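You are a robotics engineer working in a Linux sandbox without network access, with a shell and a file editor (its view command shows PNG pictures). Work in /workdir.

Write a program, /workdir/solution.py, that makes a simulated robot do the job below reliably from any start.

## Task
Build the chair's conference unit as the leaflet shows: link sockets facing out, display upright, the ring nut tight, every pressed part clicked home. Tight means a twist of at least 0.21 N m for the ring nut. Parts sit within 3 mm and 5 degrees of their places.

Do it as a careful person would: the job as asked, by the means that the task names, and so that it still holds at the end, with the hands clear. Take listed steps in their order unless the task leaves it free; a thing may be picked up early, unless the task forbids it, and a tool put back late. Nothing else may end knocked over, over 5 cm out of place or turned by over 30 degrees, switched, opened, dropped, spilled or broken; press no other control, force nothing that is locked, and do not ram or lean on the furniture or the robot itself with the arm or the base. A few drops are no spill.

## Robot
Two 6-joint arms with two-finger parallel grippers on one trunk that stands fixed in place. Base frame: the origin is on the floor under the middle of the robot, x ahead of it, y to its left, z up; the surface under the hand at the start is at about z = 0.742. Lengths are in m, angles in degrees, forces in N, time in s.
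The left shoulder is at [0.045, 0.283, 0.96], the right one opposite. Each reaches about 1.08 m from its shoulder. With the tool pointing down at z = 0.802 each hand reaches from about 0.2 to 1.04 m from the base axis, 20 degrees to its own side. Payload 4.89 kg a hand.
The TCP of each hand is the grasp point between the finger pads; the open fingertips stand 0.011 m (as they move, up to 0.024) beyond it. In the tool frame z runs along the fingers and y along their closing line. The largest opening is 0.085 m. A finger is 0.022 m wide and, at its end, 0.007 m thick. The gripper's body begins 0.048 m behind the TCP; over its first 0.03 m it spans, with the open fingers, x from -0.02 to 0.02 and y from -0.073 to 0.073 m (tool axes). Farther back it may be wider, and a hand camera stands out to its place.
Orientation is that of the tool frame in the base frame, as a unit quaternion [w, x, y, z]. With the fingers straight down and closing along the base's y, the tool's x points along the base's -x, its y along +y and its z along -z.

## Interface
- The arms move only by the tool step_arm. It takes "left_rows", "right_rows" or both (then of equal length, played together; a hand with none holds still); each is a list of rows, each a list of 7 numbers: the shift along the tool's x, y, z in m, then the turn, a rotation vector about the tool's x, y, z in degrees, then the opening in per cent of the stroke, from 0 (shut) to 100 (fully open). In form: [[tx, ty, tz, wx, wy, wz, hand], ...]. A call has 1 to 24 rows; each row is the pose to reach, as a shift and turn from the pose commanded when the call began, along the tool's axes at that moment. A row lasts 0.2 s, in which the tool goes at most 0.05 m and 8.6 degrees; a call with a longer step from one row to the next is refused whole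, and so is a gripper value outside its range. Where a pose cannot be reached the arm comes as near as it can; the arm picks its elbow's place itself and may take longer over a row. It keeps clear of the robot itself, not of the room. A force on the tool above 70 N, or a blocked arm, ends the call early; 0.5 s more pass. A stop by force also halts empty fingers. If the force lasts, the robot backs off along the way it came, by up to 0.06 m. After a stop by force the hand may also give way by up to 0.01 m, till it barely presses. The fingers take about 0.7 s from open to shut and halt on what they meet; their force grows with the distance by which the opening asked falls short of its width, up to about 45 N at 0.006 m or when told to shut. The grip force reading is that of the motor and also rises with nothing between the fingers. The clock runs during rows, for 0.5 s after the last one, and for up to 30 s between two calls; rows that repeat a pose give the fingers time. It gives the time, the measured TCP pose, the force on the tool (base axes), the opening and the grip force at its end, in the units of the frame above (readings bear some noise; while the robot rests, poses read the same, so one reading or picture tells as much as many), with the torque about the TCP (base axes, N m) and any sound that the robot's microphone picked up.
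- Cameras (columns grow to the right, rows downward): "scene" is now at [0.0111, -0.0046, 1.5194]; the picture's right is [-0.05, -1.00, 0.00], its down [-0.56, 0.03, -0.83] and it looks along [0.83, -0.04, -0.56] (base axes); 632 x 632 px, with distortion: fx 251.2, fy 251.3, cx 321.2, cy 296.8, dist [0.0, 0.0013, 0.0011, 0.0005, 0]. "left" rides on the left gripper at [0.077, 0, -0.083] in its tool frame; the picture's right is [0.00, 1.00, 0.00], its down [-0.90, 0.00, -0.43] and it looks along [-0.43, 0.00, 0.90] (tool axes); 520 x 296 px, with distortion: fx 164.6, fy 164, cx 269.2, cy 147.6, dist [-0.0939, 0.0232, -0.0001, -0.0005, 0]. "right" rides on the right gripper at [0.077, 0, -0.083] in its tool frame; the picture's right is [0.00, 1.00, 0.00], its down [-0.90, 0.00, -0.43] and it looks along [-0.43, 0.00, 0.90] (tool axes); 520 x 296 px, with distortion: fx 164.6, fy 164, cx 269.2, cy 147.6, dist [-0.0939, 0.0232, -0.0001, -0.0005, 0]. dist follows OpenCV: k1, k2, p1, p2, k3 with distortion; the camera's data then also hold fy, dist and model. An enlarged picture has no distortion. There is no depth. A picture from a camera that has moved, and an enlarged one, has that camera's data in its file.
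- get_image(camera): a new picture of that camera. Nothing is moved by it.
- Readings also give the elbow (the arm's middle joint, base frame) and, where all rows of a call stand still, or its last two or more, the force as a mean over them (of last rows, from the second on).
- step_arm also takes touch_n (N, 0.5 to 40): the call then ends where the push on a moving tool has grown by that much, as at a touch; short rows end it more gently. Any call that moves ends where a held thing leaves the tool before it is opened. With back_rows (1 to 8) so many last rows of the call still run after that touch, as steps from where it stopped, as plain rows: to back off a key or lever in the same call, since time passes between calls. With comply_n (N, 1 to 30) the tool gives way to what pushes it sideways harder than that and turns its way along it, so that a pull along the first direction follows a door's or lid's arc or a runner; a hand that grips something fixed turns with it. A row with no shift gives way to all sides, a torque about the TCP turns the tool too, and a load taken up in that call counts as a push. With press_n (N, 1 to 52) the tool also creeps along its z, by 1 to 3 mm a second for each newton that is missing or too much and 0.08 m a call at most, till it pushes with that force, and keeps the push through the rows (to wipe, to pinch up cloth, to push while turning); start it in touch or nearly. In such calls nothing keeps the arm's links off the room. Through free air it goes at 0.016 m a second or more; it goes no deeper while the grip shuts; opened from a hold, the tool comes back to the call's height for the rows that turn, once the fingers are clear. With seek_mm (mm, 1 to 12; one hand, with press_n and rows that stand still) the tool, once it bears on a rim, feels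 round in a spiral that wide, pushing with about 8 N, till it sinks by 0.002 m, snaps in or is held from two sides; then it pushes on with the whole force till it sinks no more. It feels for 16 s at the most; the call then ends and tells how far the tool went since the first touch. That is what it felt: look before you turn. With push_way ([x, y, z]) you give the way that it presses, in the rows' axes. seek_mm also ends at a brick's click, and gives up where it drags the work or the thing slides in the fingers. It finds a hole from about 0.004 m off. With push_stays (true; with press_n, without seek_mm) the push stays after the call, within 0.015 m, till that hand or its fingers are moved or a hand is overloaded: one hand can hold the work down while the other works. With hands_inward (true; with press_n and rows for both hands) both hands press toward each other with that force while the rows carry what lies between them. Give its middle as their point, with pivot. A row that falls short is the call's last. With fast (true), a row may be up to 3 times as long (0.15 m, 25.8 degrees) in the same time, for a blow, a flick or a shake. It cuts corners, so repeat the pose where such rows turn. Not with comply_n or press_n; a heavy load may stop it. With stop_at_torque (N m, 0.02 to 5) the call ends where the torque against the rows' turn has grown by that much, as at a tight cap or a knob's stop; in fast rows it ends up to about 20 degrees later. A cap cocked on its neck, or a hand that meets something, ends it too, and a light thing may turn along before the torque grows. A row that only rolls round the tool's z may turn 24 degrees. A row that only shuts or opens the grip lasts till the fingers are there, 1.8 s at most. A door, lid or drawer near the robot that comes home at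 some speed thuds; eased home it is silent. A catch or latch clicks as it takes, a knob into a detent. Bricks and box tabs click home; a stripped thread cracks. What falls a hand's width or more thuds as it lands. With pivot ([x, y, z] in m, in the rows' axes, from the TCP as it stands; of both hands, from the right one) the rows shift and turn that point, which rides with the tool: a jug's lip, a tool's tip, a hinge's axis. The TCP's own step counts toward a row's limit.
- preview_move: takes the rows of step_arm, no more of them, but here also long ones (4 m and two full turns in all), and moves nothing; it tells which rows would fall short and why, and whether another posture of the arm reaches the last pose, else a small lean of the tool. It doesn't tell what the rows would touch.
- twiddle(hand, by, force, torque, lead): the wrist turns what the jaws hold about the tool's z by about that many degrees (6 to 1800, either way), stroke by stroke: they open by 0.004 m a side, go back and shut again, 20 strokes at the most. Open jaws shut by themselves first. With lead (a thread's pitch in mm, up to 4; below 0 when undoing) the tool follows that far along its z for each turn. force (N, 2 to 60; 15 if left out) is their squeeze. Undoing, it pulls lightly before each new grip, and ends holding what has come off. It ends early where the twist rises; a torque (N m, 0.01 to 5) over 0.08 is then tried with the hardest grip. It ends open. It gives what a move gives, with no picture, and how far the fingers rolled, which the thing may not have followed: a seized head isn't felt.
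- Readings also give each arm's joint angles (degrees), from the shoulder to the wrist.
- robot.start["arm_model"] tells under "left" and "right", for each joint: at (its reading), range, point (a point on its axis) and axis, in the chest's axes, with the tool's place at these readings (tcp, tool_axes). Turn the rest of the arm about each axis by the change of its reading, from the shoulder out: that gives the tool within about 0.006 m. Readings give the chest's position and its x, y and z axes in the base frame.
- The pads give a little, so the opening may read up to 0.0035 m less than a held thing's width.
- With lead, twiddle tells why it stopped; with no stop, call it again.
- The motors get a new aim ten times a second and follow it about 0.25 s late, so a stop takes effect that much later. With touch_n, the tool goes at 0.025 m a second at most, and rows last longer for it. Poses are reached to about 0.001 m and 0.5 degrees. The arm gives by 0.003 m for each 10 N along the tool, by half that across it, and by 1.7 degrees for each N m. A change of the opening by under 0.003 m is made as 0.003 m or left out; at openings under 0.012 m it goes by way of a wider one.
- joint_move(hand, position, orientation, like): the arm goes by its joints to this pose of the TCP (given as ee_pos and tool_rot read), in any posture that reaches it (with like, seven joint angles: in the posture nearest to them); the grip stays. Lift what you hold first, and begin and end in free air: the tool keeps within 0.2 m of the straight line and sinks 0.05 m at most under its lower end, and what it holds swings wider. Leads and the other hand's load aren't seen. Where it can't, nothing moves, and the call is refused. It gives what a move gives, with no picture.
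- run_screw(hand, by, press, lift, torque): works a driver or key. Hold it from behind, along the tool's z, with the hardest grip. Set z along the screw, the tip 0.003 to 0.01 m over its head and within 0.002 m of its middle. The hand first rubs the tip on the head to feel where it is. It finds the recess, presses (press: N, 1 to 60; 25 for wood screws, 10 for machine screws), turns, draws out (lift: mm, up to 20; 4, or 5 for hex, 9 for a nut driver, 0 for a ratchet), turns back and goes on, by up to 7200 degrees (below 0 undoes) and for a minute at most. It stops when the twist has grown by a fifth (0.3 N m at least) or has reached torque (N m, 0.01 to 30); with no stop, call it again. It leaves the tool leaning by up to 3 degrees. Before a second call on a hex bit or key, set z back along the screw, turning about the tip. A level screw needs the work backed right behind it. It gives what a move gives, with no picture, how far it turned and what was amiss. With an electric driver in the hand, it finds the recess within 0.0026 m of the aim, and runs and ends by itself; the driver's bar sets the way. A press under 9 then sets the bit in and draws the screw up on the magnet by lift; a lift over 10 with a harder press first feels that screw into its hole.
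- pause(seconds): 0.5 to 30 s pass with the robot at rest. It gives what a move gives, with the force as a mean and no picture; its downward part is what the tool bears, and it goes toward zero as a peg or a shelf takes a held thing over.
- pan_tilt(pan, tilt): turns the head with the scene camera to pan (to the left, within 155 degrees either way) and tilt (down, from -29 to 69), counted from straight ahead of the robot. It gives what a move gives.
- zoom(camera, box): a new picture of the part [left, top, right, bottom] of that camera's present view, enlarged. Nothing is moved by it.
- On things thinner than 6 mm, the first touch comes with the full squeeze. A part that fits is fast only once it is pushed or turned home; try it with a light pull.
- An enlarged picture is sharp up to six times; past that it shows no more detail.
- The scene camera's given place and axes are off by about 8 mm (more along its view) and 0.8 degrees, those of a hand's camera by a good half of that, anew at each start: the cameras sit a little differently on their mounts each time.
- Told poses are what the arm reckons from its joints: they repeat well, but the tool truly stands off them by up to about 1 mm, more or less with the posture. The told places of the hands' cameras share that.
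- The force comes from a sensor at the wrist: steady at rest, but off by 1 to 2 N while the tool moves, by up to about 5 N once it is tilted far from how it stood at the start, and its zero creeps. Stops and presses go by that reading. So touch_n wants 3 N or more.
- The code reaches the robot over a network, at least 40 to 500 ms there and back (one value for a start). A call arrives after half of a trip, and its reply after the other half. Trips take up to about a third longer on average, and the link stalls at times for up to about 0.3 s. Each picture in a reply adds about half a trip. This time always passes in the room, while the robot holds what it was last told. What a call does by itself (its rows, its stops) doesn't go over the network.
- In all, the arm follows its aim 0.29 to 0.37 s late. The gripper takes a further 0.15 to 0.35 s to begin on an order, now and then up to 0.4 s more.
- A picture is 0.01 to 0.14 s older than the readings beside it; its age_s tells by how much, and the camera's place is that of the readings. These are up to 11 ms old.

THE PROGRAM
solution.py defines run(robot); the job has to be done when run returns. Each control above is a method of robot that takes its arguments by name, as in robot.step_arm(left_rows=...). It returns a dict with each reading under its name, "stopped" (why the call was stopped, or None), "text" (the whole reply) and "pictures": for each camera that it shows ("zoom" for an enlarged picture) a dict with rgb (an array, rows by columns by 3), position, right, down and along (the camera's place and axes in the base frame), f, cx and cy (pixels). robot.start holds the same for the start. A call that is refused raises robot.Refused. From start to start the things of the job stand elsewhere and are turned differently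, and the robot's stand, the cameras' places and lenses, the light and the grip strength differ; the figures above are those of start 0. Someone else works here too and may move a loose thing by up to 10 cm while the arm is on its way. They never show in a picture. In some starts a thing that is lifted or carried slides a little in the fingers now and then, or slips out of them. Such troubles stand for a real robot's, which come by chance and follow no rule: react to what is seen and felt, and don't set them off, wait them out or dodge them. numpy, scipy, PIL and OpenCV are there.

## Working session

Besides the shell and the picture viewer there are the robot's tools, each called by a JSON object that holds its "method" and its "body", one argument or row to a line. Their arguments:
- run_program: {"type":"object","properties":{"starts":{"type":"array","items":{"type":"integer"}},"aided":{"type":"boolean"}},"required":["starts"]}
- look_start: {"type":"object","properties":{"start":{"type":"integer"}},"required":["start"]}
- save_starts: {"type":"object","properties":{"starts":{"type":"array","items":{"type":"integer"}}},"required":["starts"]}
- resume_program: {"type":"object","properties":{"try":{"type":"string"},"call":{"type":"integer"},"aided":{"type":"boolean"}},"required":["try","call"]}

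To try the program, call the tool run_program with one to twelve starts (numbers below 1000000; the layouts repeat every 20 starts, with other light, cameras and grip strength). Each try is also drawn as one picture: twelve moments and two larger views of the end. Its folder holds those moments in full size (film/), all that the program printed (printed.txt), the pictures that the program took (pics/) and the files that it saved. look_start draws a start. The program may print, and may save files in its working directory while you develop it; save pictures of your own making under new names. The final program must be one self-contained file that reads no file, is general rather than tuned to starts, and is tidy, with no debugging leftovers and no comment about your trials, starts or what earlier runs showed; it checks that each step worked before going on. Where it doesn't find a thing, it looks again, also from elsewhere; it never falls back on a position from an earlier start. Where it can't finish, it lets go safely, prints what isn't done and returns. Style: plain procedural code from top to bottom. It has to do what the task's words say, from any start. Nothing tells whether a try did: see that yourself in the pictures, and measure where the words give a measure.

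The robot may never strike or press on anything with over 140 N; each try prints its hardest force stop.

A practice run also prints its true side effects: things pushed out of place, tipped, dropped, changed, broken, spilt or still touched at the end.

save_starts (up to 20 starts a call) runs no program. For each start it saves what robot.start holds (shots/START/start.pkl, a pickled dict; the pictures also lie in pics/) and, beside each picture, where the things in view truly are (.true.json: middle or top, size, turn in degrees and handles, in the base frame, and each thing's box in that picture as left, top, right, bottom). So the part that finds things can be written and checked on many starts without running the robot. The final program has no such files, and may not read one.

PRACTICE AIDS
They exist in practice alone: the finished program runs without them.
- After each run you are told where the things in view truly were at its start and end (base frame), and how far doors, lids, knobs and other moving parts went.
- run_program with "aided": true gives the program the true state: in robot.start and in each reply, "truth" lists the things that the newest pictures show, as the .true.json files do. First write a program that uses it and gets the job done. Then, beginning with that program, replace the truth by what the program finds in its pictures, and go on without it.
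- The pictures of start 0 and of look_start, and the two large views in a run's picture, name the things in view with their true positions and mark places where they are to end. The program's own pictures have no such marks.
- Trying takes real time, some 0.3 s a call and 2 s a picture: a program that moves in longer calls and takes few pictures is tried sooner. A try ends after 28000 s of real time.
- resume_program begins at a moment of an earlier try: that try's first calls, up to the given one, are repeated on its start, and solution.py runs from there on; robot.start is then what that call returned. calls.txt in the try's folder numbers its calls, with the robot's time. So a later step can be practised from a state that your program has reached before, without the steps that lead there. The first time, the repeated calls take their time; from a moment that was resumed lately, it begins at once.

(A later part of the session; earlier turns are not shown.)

```bash
cd /workdir && ls && ls src dev && wc -l src/* && cat dev/mk.sh dev/ed.py dev/tr.sh && ls tries* 2>/dev/null | tail -20
```

```text
__pycache__
dev
old
pics
runs
shots
solution.py
src
start0
dev:
base0.py
bias.py
clicks.py
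crop.py
dbg.py
ds.py
e1.py
ed.py
geo.py
held.py
ik_test.py
lay.py
mk.sh
mont.py
mounts.pkl
off.py
plans20.pkl
plans30.pkl
r1.py
r2.py
reachall.py
rect.py
res.py
shellfit.pkl
show.py
t1.py
t10.py
t11.py
t12.py
t13.py
t14.py
t15.py
t16.py
t2.py
t3.py
t4.py
t5.py
t6.py
t7.py
t8.py
t9.py
tr.sh
where.pkl
x1.py
x2.py
x3.py
x4.py
x5.py
x_common.py
x_ops.py

src:
a_head.py
b_shapes.py
c_model.py
d_arm.py
e_eye.py
f_find.py
g_look.py
h_plan.py
h_seek.py
i_hand.py
j_main.py
   77 src/a_head.py
  108 src/b_shapes.py
  108 src/c_model.py
  173 src/d_arm.py
  184 src/e_eye.py
  162 src/f_find.py
  163 src/g_look.py
  180 src/h_plan.py
   68 src/h_seek.py
  283 src/i_hand.py
   84 src/j_main.py
 1590 total
#!/bin/bash
# mk.sh [extra files]: debug build;  mk.sh final: clean build
cd /workdir
if [ "$1" = final ]; then cat src/[a-z]_*.py | grep -v '#dbg$' > solution.py
else cat src/[a-z]_*.py dev/dbg.py "$@" > solution.py; fi
python3 -m py_compile solution.py && wc -l solution.py && (python3 -m pyflakes solution.py 2>/dev/null | head -20)
import glob
def sub(old, new, count=1):
    hits = [p for p in sorted(glob.glob('/workdir/src/*.py')) + ['/workdir/dev/dbg.py'] if old in open(p).read()]
    assert len(hits) == 1 and (count == 0 or open(hits[0]).read().count(old) == count), (hits, old)
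    s = open(hits[0]).read().replace(old, new); open(hits[0], 'w').write(s)
def func(name, new):
    hits = [p for p in sorted(glob.glob('/workdir/src/*.py')) if '\ndef %s(' % name in open(p).read()]
    assert len(hits) == 1, (name, hits)
    s = open(hits[0]).read(); a = s.index('\ndef %s(' % name) + 1; b = s.find('\n\n\n', a); b = len(s) if b < 0 else b + 3
    open(hits[0], 'w').write(s[:a] + (new.strip('\n') + ('\n\n\n' if s[b - 3:b] == '\n\n\n' else '\n') if new else '') + s[b:])
#!/bin/bash
# context of troubles: tr.sh N dirs
n=$1; shift
for d in "$@"; do echo "== $d"; grep -v "  push\|TRUTH\|THINGS\| SLIP " $d/log.txt | sed 's/the commanded pose.*//; s/stopped in row/row/' | cut -c1-190 | grep -B$n -m${M:-3} "TROUBLE"; done
```

```bash
cd /workdir && cat src/a_head* src/b_shapes* src/c_model*
```

```text
"""Builds the chair's conference unit in the order of its leaflet.

Lengths are in mm, angles in degrees, poses are 4 x 4 matrices in the base frame.
A part's own frame has its origin under its middle, x to the unit's right, y to its rear, z up.
"""
import cv2
import numpy as np
from scipy.optimize import least_squares
from scipy.spatial.transform import Rotation

HANDS = ("left", "right")
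UP = np.array([0.0, 0.0, 1.0])
state = {}


class Trouble(Exception):
    """A step did not work out."""


# ---------------------------------------------------------------- poses

def shift(x=0.0, y=0.0, z=0.0):
    pose = np.eye(4)
    pose[:3, 3] = x, y, z
    return pose


def turn(x=0.0, y=0.0, z=0.0):
    pose = np.eye(4)
    pose[:3, :3] = Rotation.from_rotvec([x, y, z], degrees=True).as_matrix()
    return pose


def twist(six):
    return shift(*six[:3]) @ turn(*six[3:])


def between(a, b):
    """Shift and turn that lead from pose a to pose b, along a's axes."""
    step = np.linalg.inv(a) @ b
    return np.r_[step[:3, 3], Rotation.from_matrix(step[:3, :3]).as_rotvec(degrees=True)]


def carry(pose, points):
    return np.asarray(points, float) @ pose[:3, :3].T + pose[:3, 3]


def local(pose, points):
    return (np.asarray(points, float) - pose[:3, 3]) @ pose[:3, :3]


def unit_vector(vector):
    return vector / np.linalg.norm(vector)


def yaw_of(pose):
    return np.degrees(np.arctan2(pose[1, 0], pose[0, 0]))


def heading_of(pose):
    """The way that a tool faces, whatever its pitch."""
    return np.degrees(np.arctan2(-pose[0, 1], pose[1, 1]))


def lean_of(pose):
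    return np.degrees(np.arccos(np.clip(pose[2, 2], -1, 1)))


def upright(x, y, yaw):
    return shift(x, y, state["table"]) @ turn(z=yaw)


def pointing(heading, pitch):
    """Tool axes with the fingers down, swung by pitch toward the heading; the camera is behind."""
    return turn(z=heading) @ turn(y=180 - pitch)


# ---------------------------------------------------------------- the parts

def box(x, y, wide, deep, corner=0.0):
    return x, y, wide, deep, corner


def disc(x, y, across):
    return x, y, across, across, across / 2


def shrunk(shape, by):
    x, y, wide, deep, corner = shape
    return x, y, wide - 2 * by, deep - 2 * by, max(corner - by, 0)


def loft(levels, holes=(), faint=()):
    """A solid through shapes at rising heights; at the faint heights no edge shows in pictures."""
    return {"z": np.array([z for z, _ in levels], float), "shapes": np.array([shape for _, shape in levels], float),
            "shown": [z not in faint for z, _ in levels], "holes": holes}


def slab(low, high, shape, bevel=0.0, holes=(), faint=()):
    top = [(high - abs(bevel), shape), (high, shrunk(shape, bevel))] if bevel else [(high, shape)]
    return loft([(low, shape)] + top, holes, faint)


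def turned(profile, holes=(), faint=()):
    return loft([(z, disc(0, 0, across)) for z, across in profile], holes, faint)


def frame(x, y, wide, deep, high):
    return slab(6, high, box(x, y, wide + 5.3, deep + 5.3), holes=[slab(6, high, box(x, y, wide, deep))])


SHAPES = {
    "shell": [loft([(0, box(0, -16.5, 200, 163)), (7, box(0, -17, 200, 164)), (33.6, box(0, 0, 200, 129.6))], faint=(7,),
                   holes=[slab(6, 33.6, box(0, 0, 192.2, 122.2)),
                          *[slab(12, 33.6, box(x, 63, 22, 6), faint=(12, 33.6)) for x in (-6, 32)]]),
              slab(6, 14, disc(-58, 16, 36.2), holes=[slab(6, 14, disc(-58, 16, 29), -1.4)]),
              frame(-52, -38, 51, 27, 11), frame(-6, 49.4, 23.1, 23.1, 12), frame(32, 49.4, 23.1, 23.1, 12),
              *[slab(6, 12.7, disc(x, y, 8.8)) for x, y in ((-2, 15), (58, 15), (82, -49), (-2, -49), (82, -8))],
              slab(6, 34, disc(74, 44, 22)),
              slab(34, 53, disc(74, 44, 17.6), 1.2, [slab(35, 53, disc(74, 44, 12.4), faint=(35,))], faint=(34,))],
    "driver": [turned([(0, 27), (12, 27), (20, 45.8), (29, 45.8), (30.1, 43.6), (30.2, 40)], faint=(12, 20, 29, 30.1, 30.2),
                      holes=[turned([(23, 14), (30.2, 39)], faint=(30.2,))])],
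    "ballast": [loft([(0, box(0, 0, 46, 24, 0.5)), (1, box(0, 0, 48, 26, 1.5)), (21, box(0, 0, 48, 26, 1.5)),
                      (22, box(0, 0, 46, 24, 0.5))])],
    "socket": [slab(0, 20.3, box(0, 0, 21.7, 21.7)), slab(7.5, 20, box(0, 13.5, 17.8, 5))],
    "board": [slab(0, 2, box(0, 0, 100, 80, 2), 0, [slab(0, 2, disc(x, y, 6), faint=(0,)) for x, y in ((-42, -32), (42, 9))],
                   faint=(0,)),
              slab(2, 11.1, box(0, 21, 40, 18)), slab(11.1, 17.3, box(0, 21, 28, 6), 0.7),
              slab(2, 3, box(-8, -14, 17.4, 17.4), faint=(2,)), slab(2, 3, box(-34, -6, 8.4, 14.3), faint=(2,)),
              slab(2, 4.5, box(26, -22, 23.6, 17.4)),
              *[slab(2, 8, disc(x, y, 6)) for x, y in ((-30, 20), (-38, 14), (34, 30))]],
    "display": [slab(0, 14, box(0, 0, 76, 42, 2), 0.6), slab(14, 14.02, box(0, 14, 68, 6), faint=(14,))],
    "cover": [slab(5, 12, box(0, 0, 199.3, 129.5, 2), faint=(5,),
                   holes=[slab(5, 12, shape, faint=(5,)) for shape in (disc(-58, 16, 50.2), box(40, 4, 79.2, 45.2, 1), disc(74, 44, 20))]),
              *[slab(12, 17.6, disc(x, -41, 7.8)) for x in (-80, -52, -24)],
              slab(12, 17.6, box(14, -41, 12.2, 7.2)), slab(12, 17.6, box(64, -41, 32, 7.2)),
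              slab(12, 20.5, disc(-8, 46, 4.8))],
    "grille": [turned([(0, 48), (5, 48)], faint=(5,)), slab(5, 14, disc(0, 0, 54.7), 1.5), turned([(14, 48.6), (14.3, 48.6)], faint=(14,))],
    "nut": [slab(0, 10, disc(0, 0, 29.4), holes=[slab(0, 10, disc(0, 0, 19))])],
    "knob": [slab(0, 15, disc(0, 0, 20), 1.1)],
    "red key": [slab(0, 12, box(0, 0, 44, 18, 2), 1.2)],
    "blue key": [slab(0, 12, box(0, 0, 24, 18, 2), 1.2)],
    "orange key": [slab(0, 12, disc(0, 0, 16.9), 1.2)],
    "yellow key": [slab(0, 12, disc(0, 0, 16.9), 1.2)],
    "green key": [slab(0, 12, disc(0, 0, 16.9), 1.2)],
    "gooseneck": [turned([(0, 9.6), (1.1, 11.8), (12, 11.8)], faint=(12,)), turned([(12, 20.4), (42, 20), (56, 10)], faint=(42,)),
                  turned([(56, 8), (216, 7.6)], faint=(56,)), turned([(216, 9), (224, 18), (234, 16)], faint=(216, 224)),
                  turned([(234, 14.9), (260, 14.9), (262, 11)], faint=(234, 260))],
    "foam": [turned([(0, 26), (29, 26), (34, 24), (38.2, 18.4), (41, 10), (42, 1)], faint=(29, 34, 38.2, 41, 42))],
    "leaflet": [loft([(0, box(0, 65, 424, 190)), (264, box(0, 119, 424, 4))])],
}
# The parts in the leaflet's order, with their seats in the shell's frame.
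SEATS = {
    "driver": (-58, 16, 6), "ballast": (-52, -38, 6), "socket 1": (-6, 49.4, 6), "socket 2": (32, 49.4, 6),
    "board": (40, -17, 13), "display": (40, 4, 25), "cover": (0, 0, 29), "grille": (-58, 16, 37), "nut": (74, 44, 42),
    "knob": (-8, 46, 42.5), "red key": (64, -41, 42.5), "blue key": (14, -41, 42.5), "orange key": (-24, -41, 42.5),
    "yellow key": (-52, -41, 42.5), "green key": (-80, -41, 42.5), "gooseneck": (74, 44, 41), "foam": (74, 44, 274.5),
}
ROUND = ("driver", "grille", "nut", "knob", "orange key", "yellow key", "green key", "foam")
ANY_WAY = ROUND + ("gooseneck",)
TWO_WAY = ("ballast", "red key", "blue key")
LYING = shift(z=9.3) @ turn(y=90.4) @ shift(z=-131) @ turn(z=-90)


def kind(name):
    return name.rstrip(" 12")


def resting(name):
    """A part's pose as it lies on the table, counted from the table's point under its middle."""
    return LYING if name == "gooseneck" else np.eye(4)


def tumbles(name):
    """The other ways in which a part can come to lie when it falls."""
    if name in ("board", "cover", "gooseneck"):
        return []
    sides = [turn(x=65 if name == "driver" else 90), turn(y=90), turn(x=-90), turn(y=-90)]
    return sides[:1 if name in ROUND else 2 if name in TWO_WAY else 4] + [turn(x=180)] * (name not in ("ballast", "nut"))


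def fallen(name, pose):
    return name != "gooseneck" and lean_of(pose) > 15


# ---------------------------------------------------------------- outlines of solids

def outside(solid, points):
    """Signed distance from a solid's side wall, at each point's height."""
    x, y, wide, deep, corner = (np.interp(points[..., 2], solid["z"], column) if np.ptp(column) else column[0]
                                for column in solid["shapes"].T)
    dx = np.abs(points[..., 0] - x) - wide / 2 + corner
    dy = np.abs(points[..., 1] - y) - deep / 2 + corner
    return np.hypot(np.maximum(dx, 0), np.maximum(dy, 0)) + np.minimum(np.maximum(dx, dy), 0) - corner


def depth_in(solid, points):
    """How deep points lie inside a solid; below zero it is about their distance from it."""
    z = points[..., 2]
    depth = np.minimum(-outside(solid, points), np.minimum(solid["z"][-1] - z, z - solid["z"][0]))
    for hole in solid["holes"]:
        depth = np.minimum(depth, np.maximum(outside(hole, points), hole["z"][0] - z - 1))
    return depth


def border(z, shape, angles):
    """The points of a shape's border at which it faces in the given directions."""
    x, y, wide, deep, corner = shape
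    way = np.c_[np.cos(angles), np.sin(angles)]
    return np.c_[[x, y] + np.sign(way) * [wide / 2 - corner, deep / 2 - corner] + corner * way, np.full(len(way), z)]


def rim(z, shape):
    """Points and tangents along a shape's border."""
    x, y, wide, deep, corner = shape
    if max(wide, deep) < 2 * corner + 0.01:
        angles = np.linspace(0, 2 * np.pi, int(np.clip(1.5 * wide, 20, 60)), endpoint=False)
        return np.c_[border(z, shape, angles), -np.sin(angles), np.cos(angles), 0 * angles]
    found = []
    for nx, ny in ((1, 0), (0, 1), (-1, 0), (0, -1)):
        half = (deep if nx else wide) / 2 - corner - 0.7
        for along in np.linspace(-half, half, int(np.clip(3 * np.sqrt(abs(half)), 4, 30))):
            found.append([x + nx * wide / 2 - ny * along, y + ny * deep / 2 + nx * along, z, -ny, nx, 0])
    return np.array(found)


def flanks(solid, eye):
    """Points and tangents on the lines where a solid's side wall turns away from the eye."""
    angles = np.radians(np.arange(1, 360, 2))
    about = np.c_[-np.sin(angles), np.cos(angles), 0 * angles]
    borders = [border(z, shape, angles) for z, shape in zip(solid["z"], solid["shapes"])]
    found, below = [], None
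    for lower, upper, shown in zip(borders, borders[1:], solid["shown"]):
        facing = (np.cross(about, upper - lower) * (eye - lower)).sum(axis=1) > 0
        for i in np.flatnonzero(facing != np.roll(facing, 1)):
            length = np.linalg.norm(upper[i] - lower[i])
            way = (upper[i] - lower[i]) / length
            found += [[*(lower[i] + along * way), *way] for along in np.arange(1.5, length - 1, max(2, length / 30))]
        if below is not None and not shown:
            found += list(np.c_[lower, about][facing != below][2::5])
        below = facing
    return np.array(found).reshape(-1, 6)


def edges(solids, eye):
    """Points and tangents on the edges of the solids, hidden or not."""
    found = []
    for solid in solids:
        lines = np.vstack([flanks(solid, eye)] + [rim(z, shape) for piece in (solid, *solid["holes"]) for z, shape, shown
                                                  in zip(piece["z"], piece["shapes"], piece["shown"]) if shown])
        found.append(lines[depth_in(solid, lines[:, :3]) > -0.3])
    return np.vstack(found)


def in_sight(solids, points, eye):
    """Which points the eye sees past the solids, all in the solids' frame."""
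    ray = eye - points
    ray /= np.linalg.norm(ray, axis=1, keepdims=True)
    path = points[:, None] + np.r_[0.3:3:0.4, 3:20:1.0, 20:90:2.0][:, None] * ray[:, None]
    seen = np.ones(len(points), bool)
    for solid in solids:
        corners = hull_points([solid])
        near = np.nonzero(((path > corners.min(axis=0) - 1) & (path < corners.max(axis=0) + 1)).all(axis=2))
        seen[near[0][depth_in(solid, path[near]) > 0.04]] = False
    return seen


def hull_points(solids):
    angles = np.radians(np.arange(7.5, 360, 15))
    return np.vstack([border(z, shape, angles) for solid in solids for z, shape in zip(solid["z"], solid["shapes"])])


def middle_of(solids):
    points = hull_points(solids)
    return (points.min(axis=0) + points.max(axis=0)) / 2


def grounded(name, pose):
    """The pose, raised or lowered until the part rests on the table."""
    points = np.vstack([hull_points(SHAPES[kind(name)]), np.zeros(3)])
    return shift(z=state["table"] - carry(pose, points)[:, 2].min()) @ pose


def laid_at(name, pose, place):
    """The pose, shifted so that the part rests on the table with its middle over the place."""
    return grounded(name, shift(*(place[:2] - carry(pose, middle_of(SHAPES[kind(name)]))[:2])) @ pose)


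def moved(solids, x, y, z):
    return [dict(solid, z=solid["z"] + z, shapes=solid["shapes"] + [x, y, 0, 0, 0], holes=moved(solid["holes"], x, y, z))
            for solid in solids]
```

```bash
cd /workdir && cat src/d_arm* src/e_eye*
```

```text
# ---------------------------------------------------------------- the arms

STROKE = 85.0
CAMERA = np.array([[0, -0.9025, -0.4307, 77], [1, 0, 0, 0], [0, -0.4307, 0.9025, -83], [0, 0, 0, 1]])
ARM_SPAN = 808.0


def call(control, **arguments):
    reply = getattr(state["robot"], control)(**arguments)
    state["last"].update(reply)
    sounds = " ".join(line for line in reply["text"].splitlines() if line.startswith("heard"))
    state["clicked"] |= "snap" in sounds or "click" in sounds
    if sounds or reply["stopped"]: log("!", sounds, reply["stopped"])  #dbg
    return reply


def tool(hand):
    w, x, y, z = state["last"][hand + "_tool_rot"]
    pose = shift(*(1000 * np.array(state["last"][hand + "_ee_pos"])))
    pose[:3, :3] = Rotation.from_quat([x, y, z, w]).as_matrix()
    return pose


def gap(hand):
    return 1000 * state["last"][hand + "_gripper_width"]


def force(hand):
    return np.array(state["last"][hand + "_ft_force"])


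def tip_length(opening):
    """How far the fingertips stand beyond the TCP: they swing forward as they close."""
    return np.sqrt(57.5 ** 2 - (opening / 2 - 5.6) ** 2) - 33.1


def wrist_joints(hand, pose):
    """The places of the three wrist joints, from the tool back, with the tool at that pose."""
    side = 1 if hand == "left" else -1
    wrist = carry(pose, [0, 0, -242])
    x, y, _ = wrist - state["shoulder"][hand]
    azimuth = np.arctan2(y, x) + side * np.arcsin(min(1, 134 / np.hypot(x, y)))
    leftward = np.array([-np.sin(azimuth), np.cos(azimuth), 0])
    bend = wrist - 100 * unit_vector(np.cross(pose[:3, 2], leftward))
    return wrist, bend, bend + 134 * side * leftward


def posture(hand, pose):
    """Distance from shoulder to wrist, and the last joint's angle, with the tool at that pose."""
    wrist, bend, forearm_end = wrist_joints(hand, pose)
    x, y, _ = (wrist - bend) @ pose[:3, :3]
    return np.linalg.norm(forearm_end - state["shoulder"][hand]), np.degrees(np.arctan2(y, -x))


def strain(hand, pose):
    """How awkward a pose is for the arm; infinite where it is out of reach."""
    span, roll = posture(hand, pose)
    if not 330 < span < ARM_SPAN or abs(roll) > 135:
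        return np.inf
    return max(0, span - 765) / 15 + (roll / 70) ** 2


def drawn_in(hand, pose):
    """The pose, shifted toward the shoulder until the arm reaches it."""
    inward = np.r_[(state["shoulder"][hand] - pose[:3, 3])[:2], 0]
    while posture(hand, pose)[0] > ARM_SPAN:
        pose = shift(*(3 * unit_vector(inward))) @ pose
    return pose


def azimuth_to(hand, point):
    way = point[:2] - state["shoulder"][hand][:2]
    return np.degrees(np.arctan2(way[1], way[0]))


def play(hand, poses, **options):
    """Runs one row for each pose, and keeps track of the pose that is commanded."""
    percent = float(np.clip(100 * state["opening"][hand] / STROKE, 0, 100))
    steps = [between(state["aim"][hand], pose) / [1000, 1000, 1000, 1, 1, 1] for pose in poses]
    reply = call("step_arm", **{hand + "_rows": [step.tolist() + [percent] for step in steps]}, **options)
    state["aim"][hand] = tool(hand) if reply["stopped"] else poses[-1]
    return reply


def move(hand, *goals, pace=45.0, settle=0, **options):
    """Takes the tool through the goals in straight lines, pace mm a row."""
    path, here = [], state["aim"][hand]
    for goal in goals:
        step = between(here, goal)
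        count = int(max(1, np.ceil(np.linalg.norm(step[:3]) / pace), np.ceil(np.linalg.norm(step[3:]) / 8)))
        path += [here @ twist(step * (k + 1) / count) for k in range(count)]
        here = goal
    path += [here] * settle
    for first in range(0, len(path), 24):
        stopped = play(hand, path[first:first + 24], **options)["stopped"]
        if stopped:
            raise Trouble(f"the {hand} arm was stopped: {stopped}")


def arrive(hand, *goals, pace=45.0):
    """A move that ends at rest in free air, where the force reading is zeroed."""
    move(hand, *goals, pace=pace, settle=3)
    error = between(state["aim"][hand], tool(hand))
    if np.abs(error).max() > 2:
        log("off aim", error)  #dbg
        state["aim"][hand] = tool(hand)
        move(hand, goals[-1], settle=3)
        error = between(state["aim"][hand], tool(hand))
    if np.abs(error).max() > 3:
        state["aim"][hand] = tool(hand)
        raise Trouble(f"the {hand} arm fell short")
    state["aim"][hand] = state["aim"][hand] @ twist(0.3 * error)
    state["tare"] = force(hand)


def raised(hand, pose):
    """The pose, lifted to where the hand and its load pass over everything on the mat."""
    level = state["table"] + (365 if "gooseneck" in state["built"] else 108)
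    return drawn_in(hand, shift(z=max(0, level - pose[2, 3])) @ pose)


def rise(hand):
    here = state["aim"][hand]
    lift = (raised(hand, here) - here)[2, 3]
    if lift > 3:
        move(hand, shift(z=min(lift / 2, 25)) @ here, raised(hand, here), pace=25)


def travel(hand, goal):
    """Goes up, across by way of a point between that is nearer to the robot, and down to the goal."""
    rise(hand)
    here, there = state["aim"][hand], raised(hand, goal)
    (x0, y0, z0), (x1, y1, z1) = here[:3, 3], there[:3, 3]
    headings = []
    for pose in (here, there):
        ahead = azimuth_to(hand, pose[:3, 3])
        headings.append(ahead + (heading_of(pose) - ahead + 180) % 360 - 180)
    start, end = turn(z=-headings[0]) @ here, turn(z=-headings[1]) @ there
    halfway = turn(z=np.mean(headings)) @ start @ twist(between(start, end) / 2)
    halfway[:3, 3] = (x0 + x1) / 2 - 0.1 * abs(y1 - y0), (y0 + y1) / 2, max(z0, z1)
    arrive(hand, drawn_in(hand, halfway), there, there, drawn_in(hand, goal))


def park(hand):
    """Takes an arm out to its side, clear of the other one and of the head's view."""
    side = 1 if hand == "left" else -1
    place = shift(380, side * 640, 1030) @ pointing(side * 30, 0)
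    if np.linalg.norm(between(place, state["aim"][hand])) > 10:
        travel(hand, place)


def use(hand):
    park("left" if hand == "right" else "right")
    state["hand"], state["table"] = hand, state["heights"].get(hand, state["table"])


def grip(hand, opening):
    state["opening"][hand] = opening
    play(hand, [state["aim"][hand]] * 2)


def gripper_solids(opening):
    """Fingers, linkage, body and camera as slabs in the tool's frame."""
    tip, inner = tip_length(opening), opening / 2
    solids = [slab(-110, -48, box(0, 0, 76, 76, 30)), slab(-101, -65, box(77, 0, 40, 32))]
    for side in (-1, 1):
        solids += [slab(tip - 38, tip, box(0, side * (inner + 4), 22.5, 8)),
                   slab(tip - 45, tip - 18, box(0, side * (inner + 8), 28, 14)),
                   slab(tip - 100, tip - 38, box(0, side * (inner + 12), 40, 24)),
                   slab(tip - 100, tip - 44, box(0, side * (inner + 28), 28, 18))]
    return solids


# ---------------------------------------------------------------- pictures and fitting

def raw_pixels(hand, points):
    """Where points fall in a hand camera's whole, distorted picture."""
    lens = state["lens"][hand]
    seen = local(tool(hand) @ CAMERA @ state["mount"][hand], points)
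    flat = seen[:, :2] / np.maximum(seen[:, 2:], 20)
    square = np.minimum((flat ** 2).sum(axis=1, keepdims=True), 4)
    return flat * (1 + lens["dist"][0] * square + lens["dist"][1] * square ** 2) * lens["f"] + [lens["cx"], lens["cy"]]


def snap(hand, points, margin):
    """An enlarged picture from a hand's camera that takes in the points and a margin around them."""
    points = (points[:, None] + margin * np.vstack([np.eye(3), -np.eye(3)])).reshape(-1, 3)
    size = np.array(state["lens"][hand]["rgb"].shape[1::-1], float)
    pixels = np.clip(raw_pixels(hand, points), 0, size)
    half = np.clip((np.ptp(pixels, axis=0) / size).max(), 1 / 6, 1) * size / 2
    middle = np.clip((pixels.min(axis=0) + pixels.max(axis=0)) / 2, half, size - half)
    view = view_of(hand, enlarged(hand, np.r_[middle - half, middle + half]))
    for solid in gripper_solids(gap(hand)):
        if solid["shapes"][0, 0] == 0:
            hide(view, carry(view["tool"], hull_points([solid])))
    return view


def enlarged(camera, window):
    return call("zoom", camera=camera, box=[float(v) for v in window])["pictures"]["zoom"]


def view_of(camera, picture):
    """A picture with its camera's data, a mask of what is open to view, and the solids that screen other things."""
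    told = shift(*(1000 * np.array(picture["position"])))
    told[:3, :3] = Rotation.from_matrix(np.c_[picture["right"], picture["down"], picture["along"]]).as_matrix()
    return {"camera": camera, "told": told, "tool": told @ np.linalg.inv(CAMERA), "f": picture["f"],
            "centre": np.array([picture["cx"], picture["cy"]]), "rgb": picture["rgb"],
            "smooth": cv2.GaussianBlur(picture["rgb"].astype(np.float32), (0, 0), 0.7),
            "open": np.pad(np.ones(np.subtract(picture["rgb"].shape[:2], 4), np.uint8), 2), "screens": []}


def eye(view):
    return view["told"] @ state["mount"][view["camera"]]


def project(view, points):
    seen = local(eye(view), points)
    return seen[..., :2] / np.maximum(seen[..., 2:], 5) * view["f"] + view["centre"]


def hide(view, points):
    """Marks the part of a picture that the convex hull of the points covers."""
    hull = cv2.convexHull(np.clip(project(view, points), -20000, 20000).astype(np.int32))
    cv2.fillConvexPoly(view["open"], hull, 0)


def pixel_values(image, pixels):
    """The image at the nearest pixels; zero outside it."""
    u, v = np.rint(pixels[..., 0]).astype(int), np.rint(pixels[..., 1]).astype(int)
    inside = (u >= 2) & (v >= 2) & (u < image.shape[1] - 2) & (v < image.shape[0] - 2)
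    values = image[np.where(inside, v, 0), np.where(inside, u, 0)]
    values[~inside] = 0
    return values


def linearise(view, pose, points, tangents):
    """Pixels and normals of edge points, and how the pixels follow the part's pose."""
    relative = np.linalg.inv(eye(view)) @ pose
    seen = carry(relative, points)
    depth = np.maximum(seen[:, 2], 5)
    lens = np.zeros((len(seen), 2, 3))
    lens[:, 0, 0] = lens[:, 1, 1] = 1
    lens[:, :, 2] = -seen[:, :2] / depth[:, None]
    lens *= view["f"] / depth[:, None, None]
    in_part = lens @ relative[:3, :3]
    follow = np.concatenate([in_part, np.radians(np.cross(points[:, None], in_part))], axis=2)
    along = np.einsum("nij,nj->ni", in_part, tangents)
    along /= np.linalg.norm(along, axis=1, keepdims=True) + 1e-9
    return seen[:, :2] / depth[:, None] * view["f"] + view["centre"], np.c_[along[:, 1], -along[:, 0]], follow


def visible_edges(solids, pose, view):
    """Points and tangents, in the solids' frame, on the edges that the picture can show."""
    camera = eye(view)[:3, 3]
    lines = edges(solids, local(pose, camera))
    lines = lines[pixel_values(view["open"], project(view, carry(pose, lines[:, :3]))) > 0]
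    for screen, place in [(solids, pose)] + view["screens"]:
        lines = lines[in_sight(screen, local(place, carry(pose, lines[:, :3])), local(place, camera))]
    return lines[:, :3], lines[:, 3:]


def edge_maps(view, blur):
    """For eight directions, how plainly an edge runs near each pixel, between 0 and 1."""
    blur = float(np.clip(round(blur), 1, 8))
    if ("edges", blur) not in view:
        dx, dy = (cv2.Sobel(view["smooth"], cv2.CV_32F, *axis, scale=1 / 8) for axis in ((1, 0), (0, 1)))
        strongest = (dx ** 2 + dy ** 2).argmax(axis=2)[..., None]
        dx, dy = (np.take_along_axis(d, strongest, axis=2)[..., 0] for d in (dx, dy))
        power = dx ** 2 + dy ** 2
        maps = []
        for angle in np.arange(8) * np.pi / 8:
            agree = ((dx * np.cos(angle) + dy * np.sin(angle)) ** 2 / (power + 1e-6)) ** 4
            plain = (agree * power / (power + 16)).astype(np.float32) * view["open"]
            maps.append(cv2.GaussianBlur(plain, (0, 0), blur * 0.7))
        view["edges", blur] = np.dstack(maps)
    return view["edges", blur]


def edge_scores(solids, pose, view, grid, step):
    """How well the solids' edges match those in the picture, for each shift of the grid."""
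    points, tangents = visible_edges(solids, pose, view)
    if len(points) < 12:
        return np.zeros(len(grid))
    keep = np.linspace(0, len(points) - 1, min(len(points), 250)).astype(int)
    _, normals, follow = linearise(view, pose, points[keep], tangents[keep])
    maps = edge_maps(view, 0.6 * step * np.median(np.linalg.norm(follow[:, :, :3], axis=(1, 2))) / 1.4)
    bins = np.rint(np.arctan2(normals[:, 1], normals[:, 0]) * 8 / np.pi).astype(int) % 8
    scores = []
    for shifts in np.array_split(grid, len(grid) // 500 + 1):
        pixels = np.rint(project(view, carry(pose, points[keep]) + shifts[:, None])).astype(int)
        u, v = np.clip(pixels[..., 0], 0, maps.shape[1] - 1), np.clip(pixels[..., 1], 0, maps.shape[0] - 1)
        scores.append((maps[v, u, bins] * (u == pixels[..., 0]) * (v == pixels[..., 1])).mean(axis=1))
    return np.concatenate(scores)


def sweep(solids, pose, views, spans, step, yaws=(0,)):
    """Tries a grid of shifts, and turns about the vertical; gives the pose whose edges match best."""
    axes = [np.arange(-(span // step), span // step + 1) * step for span in spans]
    grid = np.stack(np.meshgrid(*axes), axis=-1).reshape(-1, 3)
    middle = carry(pose, middle_of(solids))
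    best = (0.0, pose)
    for yaw in yaws:
        spun = shift(*middle) @ turn(z=yaw) @ shift(*-middle) @ pose
        scores = sum(edge_scores(solids, spun, view, grid, step) for view in views)
        if scores.max() > best[0]:
            best = (scores.max(), shift(*grid[scores.argmax()]) @ spun)
    return best[1]


def nearest_edges(view, pixels, normals, reach):
    """Distance along each normal to the likeliest edge within reach, and that edge's contrast."""
    steps = np.arange(-reach - 1, reach + 1.01, 0.5)
    line = pixels[:, None] + steps[:, None] * normals[:, None]
    side = np.c_[-normals[:, 1], normals[:, 0]][:, None]
    colours = sum(cv2.remap(view["smooth"], (line + k * side).astype(np.float32), None, cv2.INTER_LINEAR,
                            borderMode=cv2.BORDER_REPLICATE) for k in (-1.5, 0, 1.5)) / 3
    slope = np.linalg.norm(colours[:, 2:] - colours[:, :-2], axis=2)
    before, here, after, steps = slope[:, :-2], slope[:, 1:-1], slope[:, 2:], steps[2:-2]
    merit = np.where((here >= after) & (here > before), np.sqrt(here) * np.exp(-(steps / reach) ** 2), 0)
    row, best = np.arange(len(pixels)), merit.argmax(axis=1)
    before, here, after = before[row, best], here[row, best], after[row, best]
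    distance = steps[best] + 0.25 * (before - after) / np.minimum(before - 2 * here + after, -1e-6)
    contrast = np.where(merit.max(axis=1) > 0, here, 0)
    return np.where(contrast > 3, distance, reach), np.where(contrast > 3, contrast, 0)


def edge_misfits(view, pose, points, tangents, reach):
    """For each edge point: how it follows the pose across its edge, how far off that edge is found, and its contrast."""
    pixels, normals, follow = linearise(view, pose, points, tangents)
    return np.column_stack([np.einsum("ni,nij->nj", normals, follow), *nearest_edges(view, pixels, normals, reach)])


def fit(solids, pose, views, slack, reaches=(6, 4, 3, 2, 2)):
    """Refines a pose until the solids' edges lie on those in the pictures.

    slack tells how far the pose may be expected to shift along, and turn about, the base's axes; reaches how many
    pixels far each round seeks. Gives the pose and the share of the edges that were found.
    """
    start = pose
    stiffness = np.kron(np.eye(2), pose[:3, :3]) / np.maximum(slack, 1e-3)[:, None]
    prior = stiffness.T @ stiffness
    shown = [(view, *visible_edges(solids, pose, view)) for view in views]
    shown = [entry for entry in shown if len(entry[1]) >= 12]
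    if not shown:
        return pose, 0.0
    for reach in reaches:
        table = np.vstack([edge_misfits(view, pose, points, tangents, reach) for view, points, tangents in shown])
        rows, distances, contrasts, change = table[:, :6], table[:, 6], table[:, 7], np.zeros(6)
        for _ in range(6):
            weights = 0.2 * np.minimum(1, contrasts / 15) ** 2 / (1 + ((distances - rows @ change) / (0.3 * reach)) ** 2)
            change = np.linalg.solve(rows.T @ (rows * weights[:, None]) + prior,
                                     rows.T @ (weights * distances) - prior @ between(start, pose))
        pose = pose @ twist(change)
    return pose, float(np.mean((np.abs(distances - rows @ change) < 1.2) & (contrasts > 0)))
```

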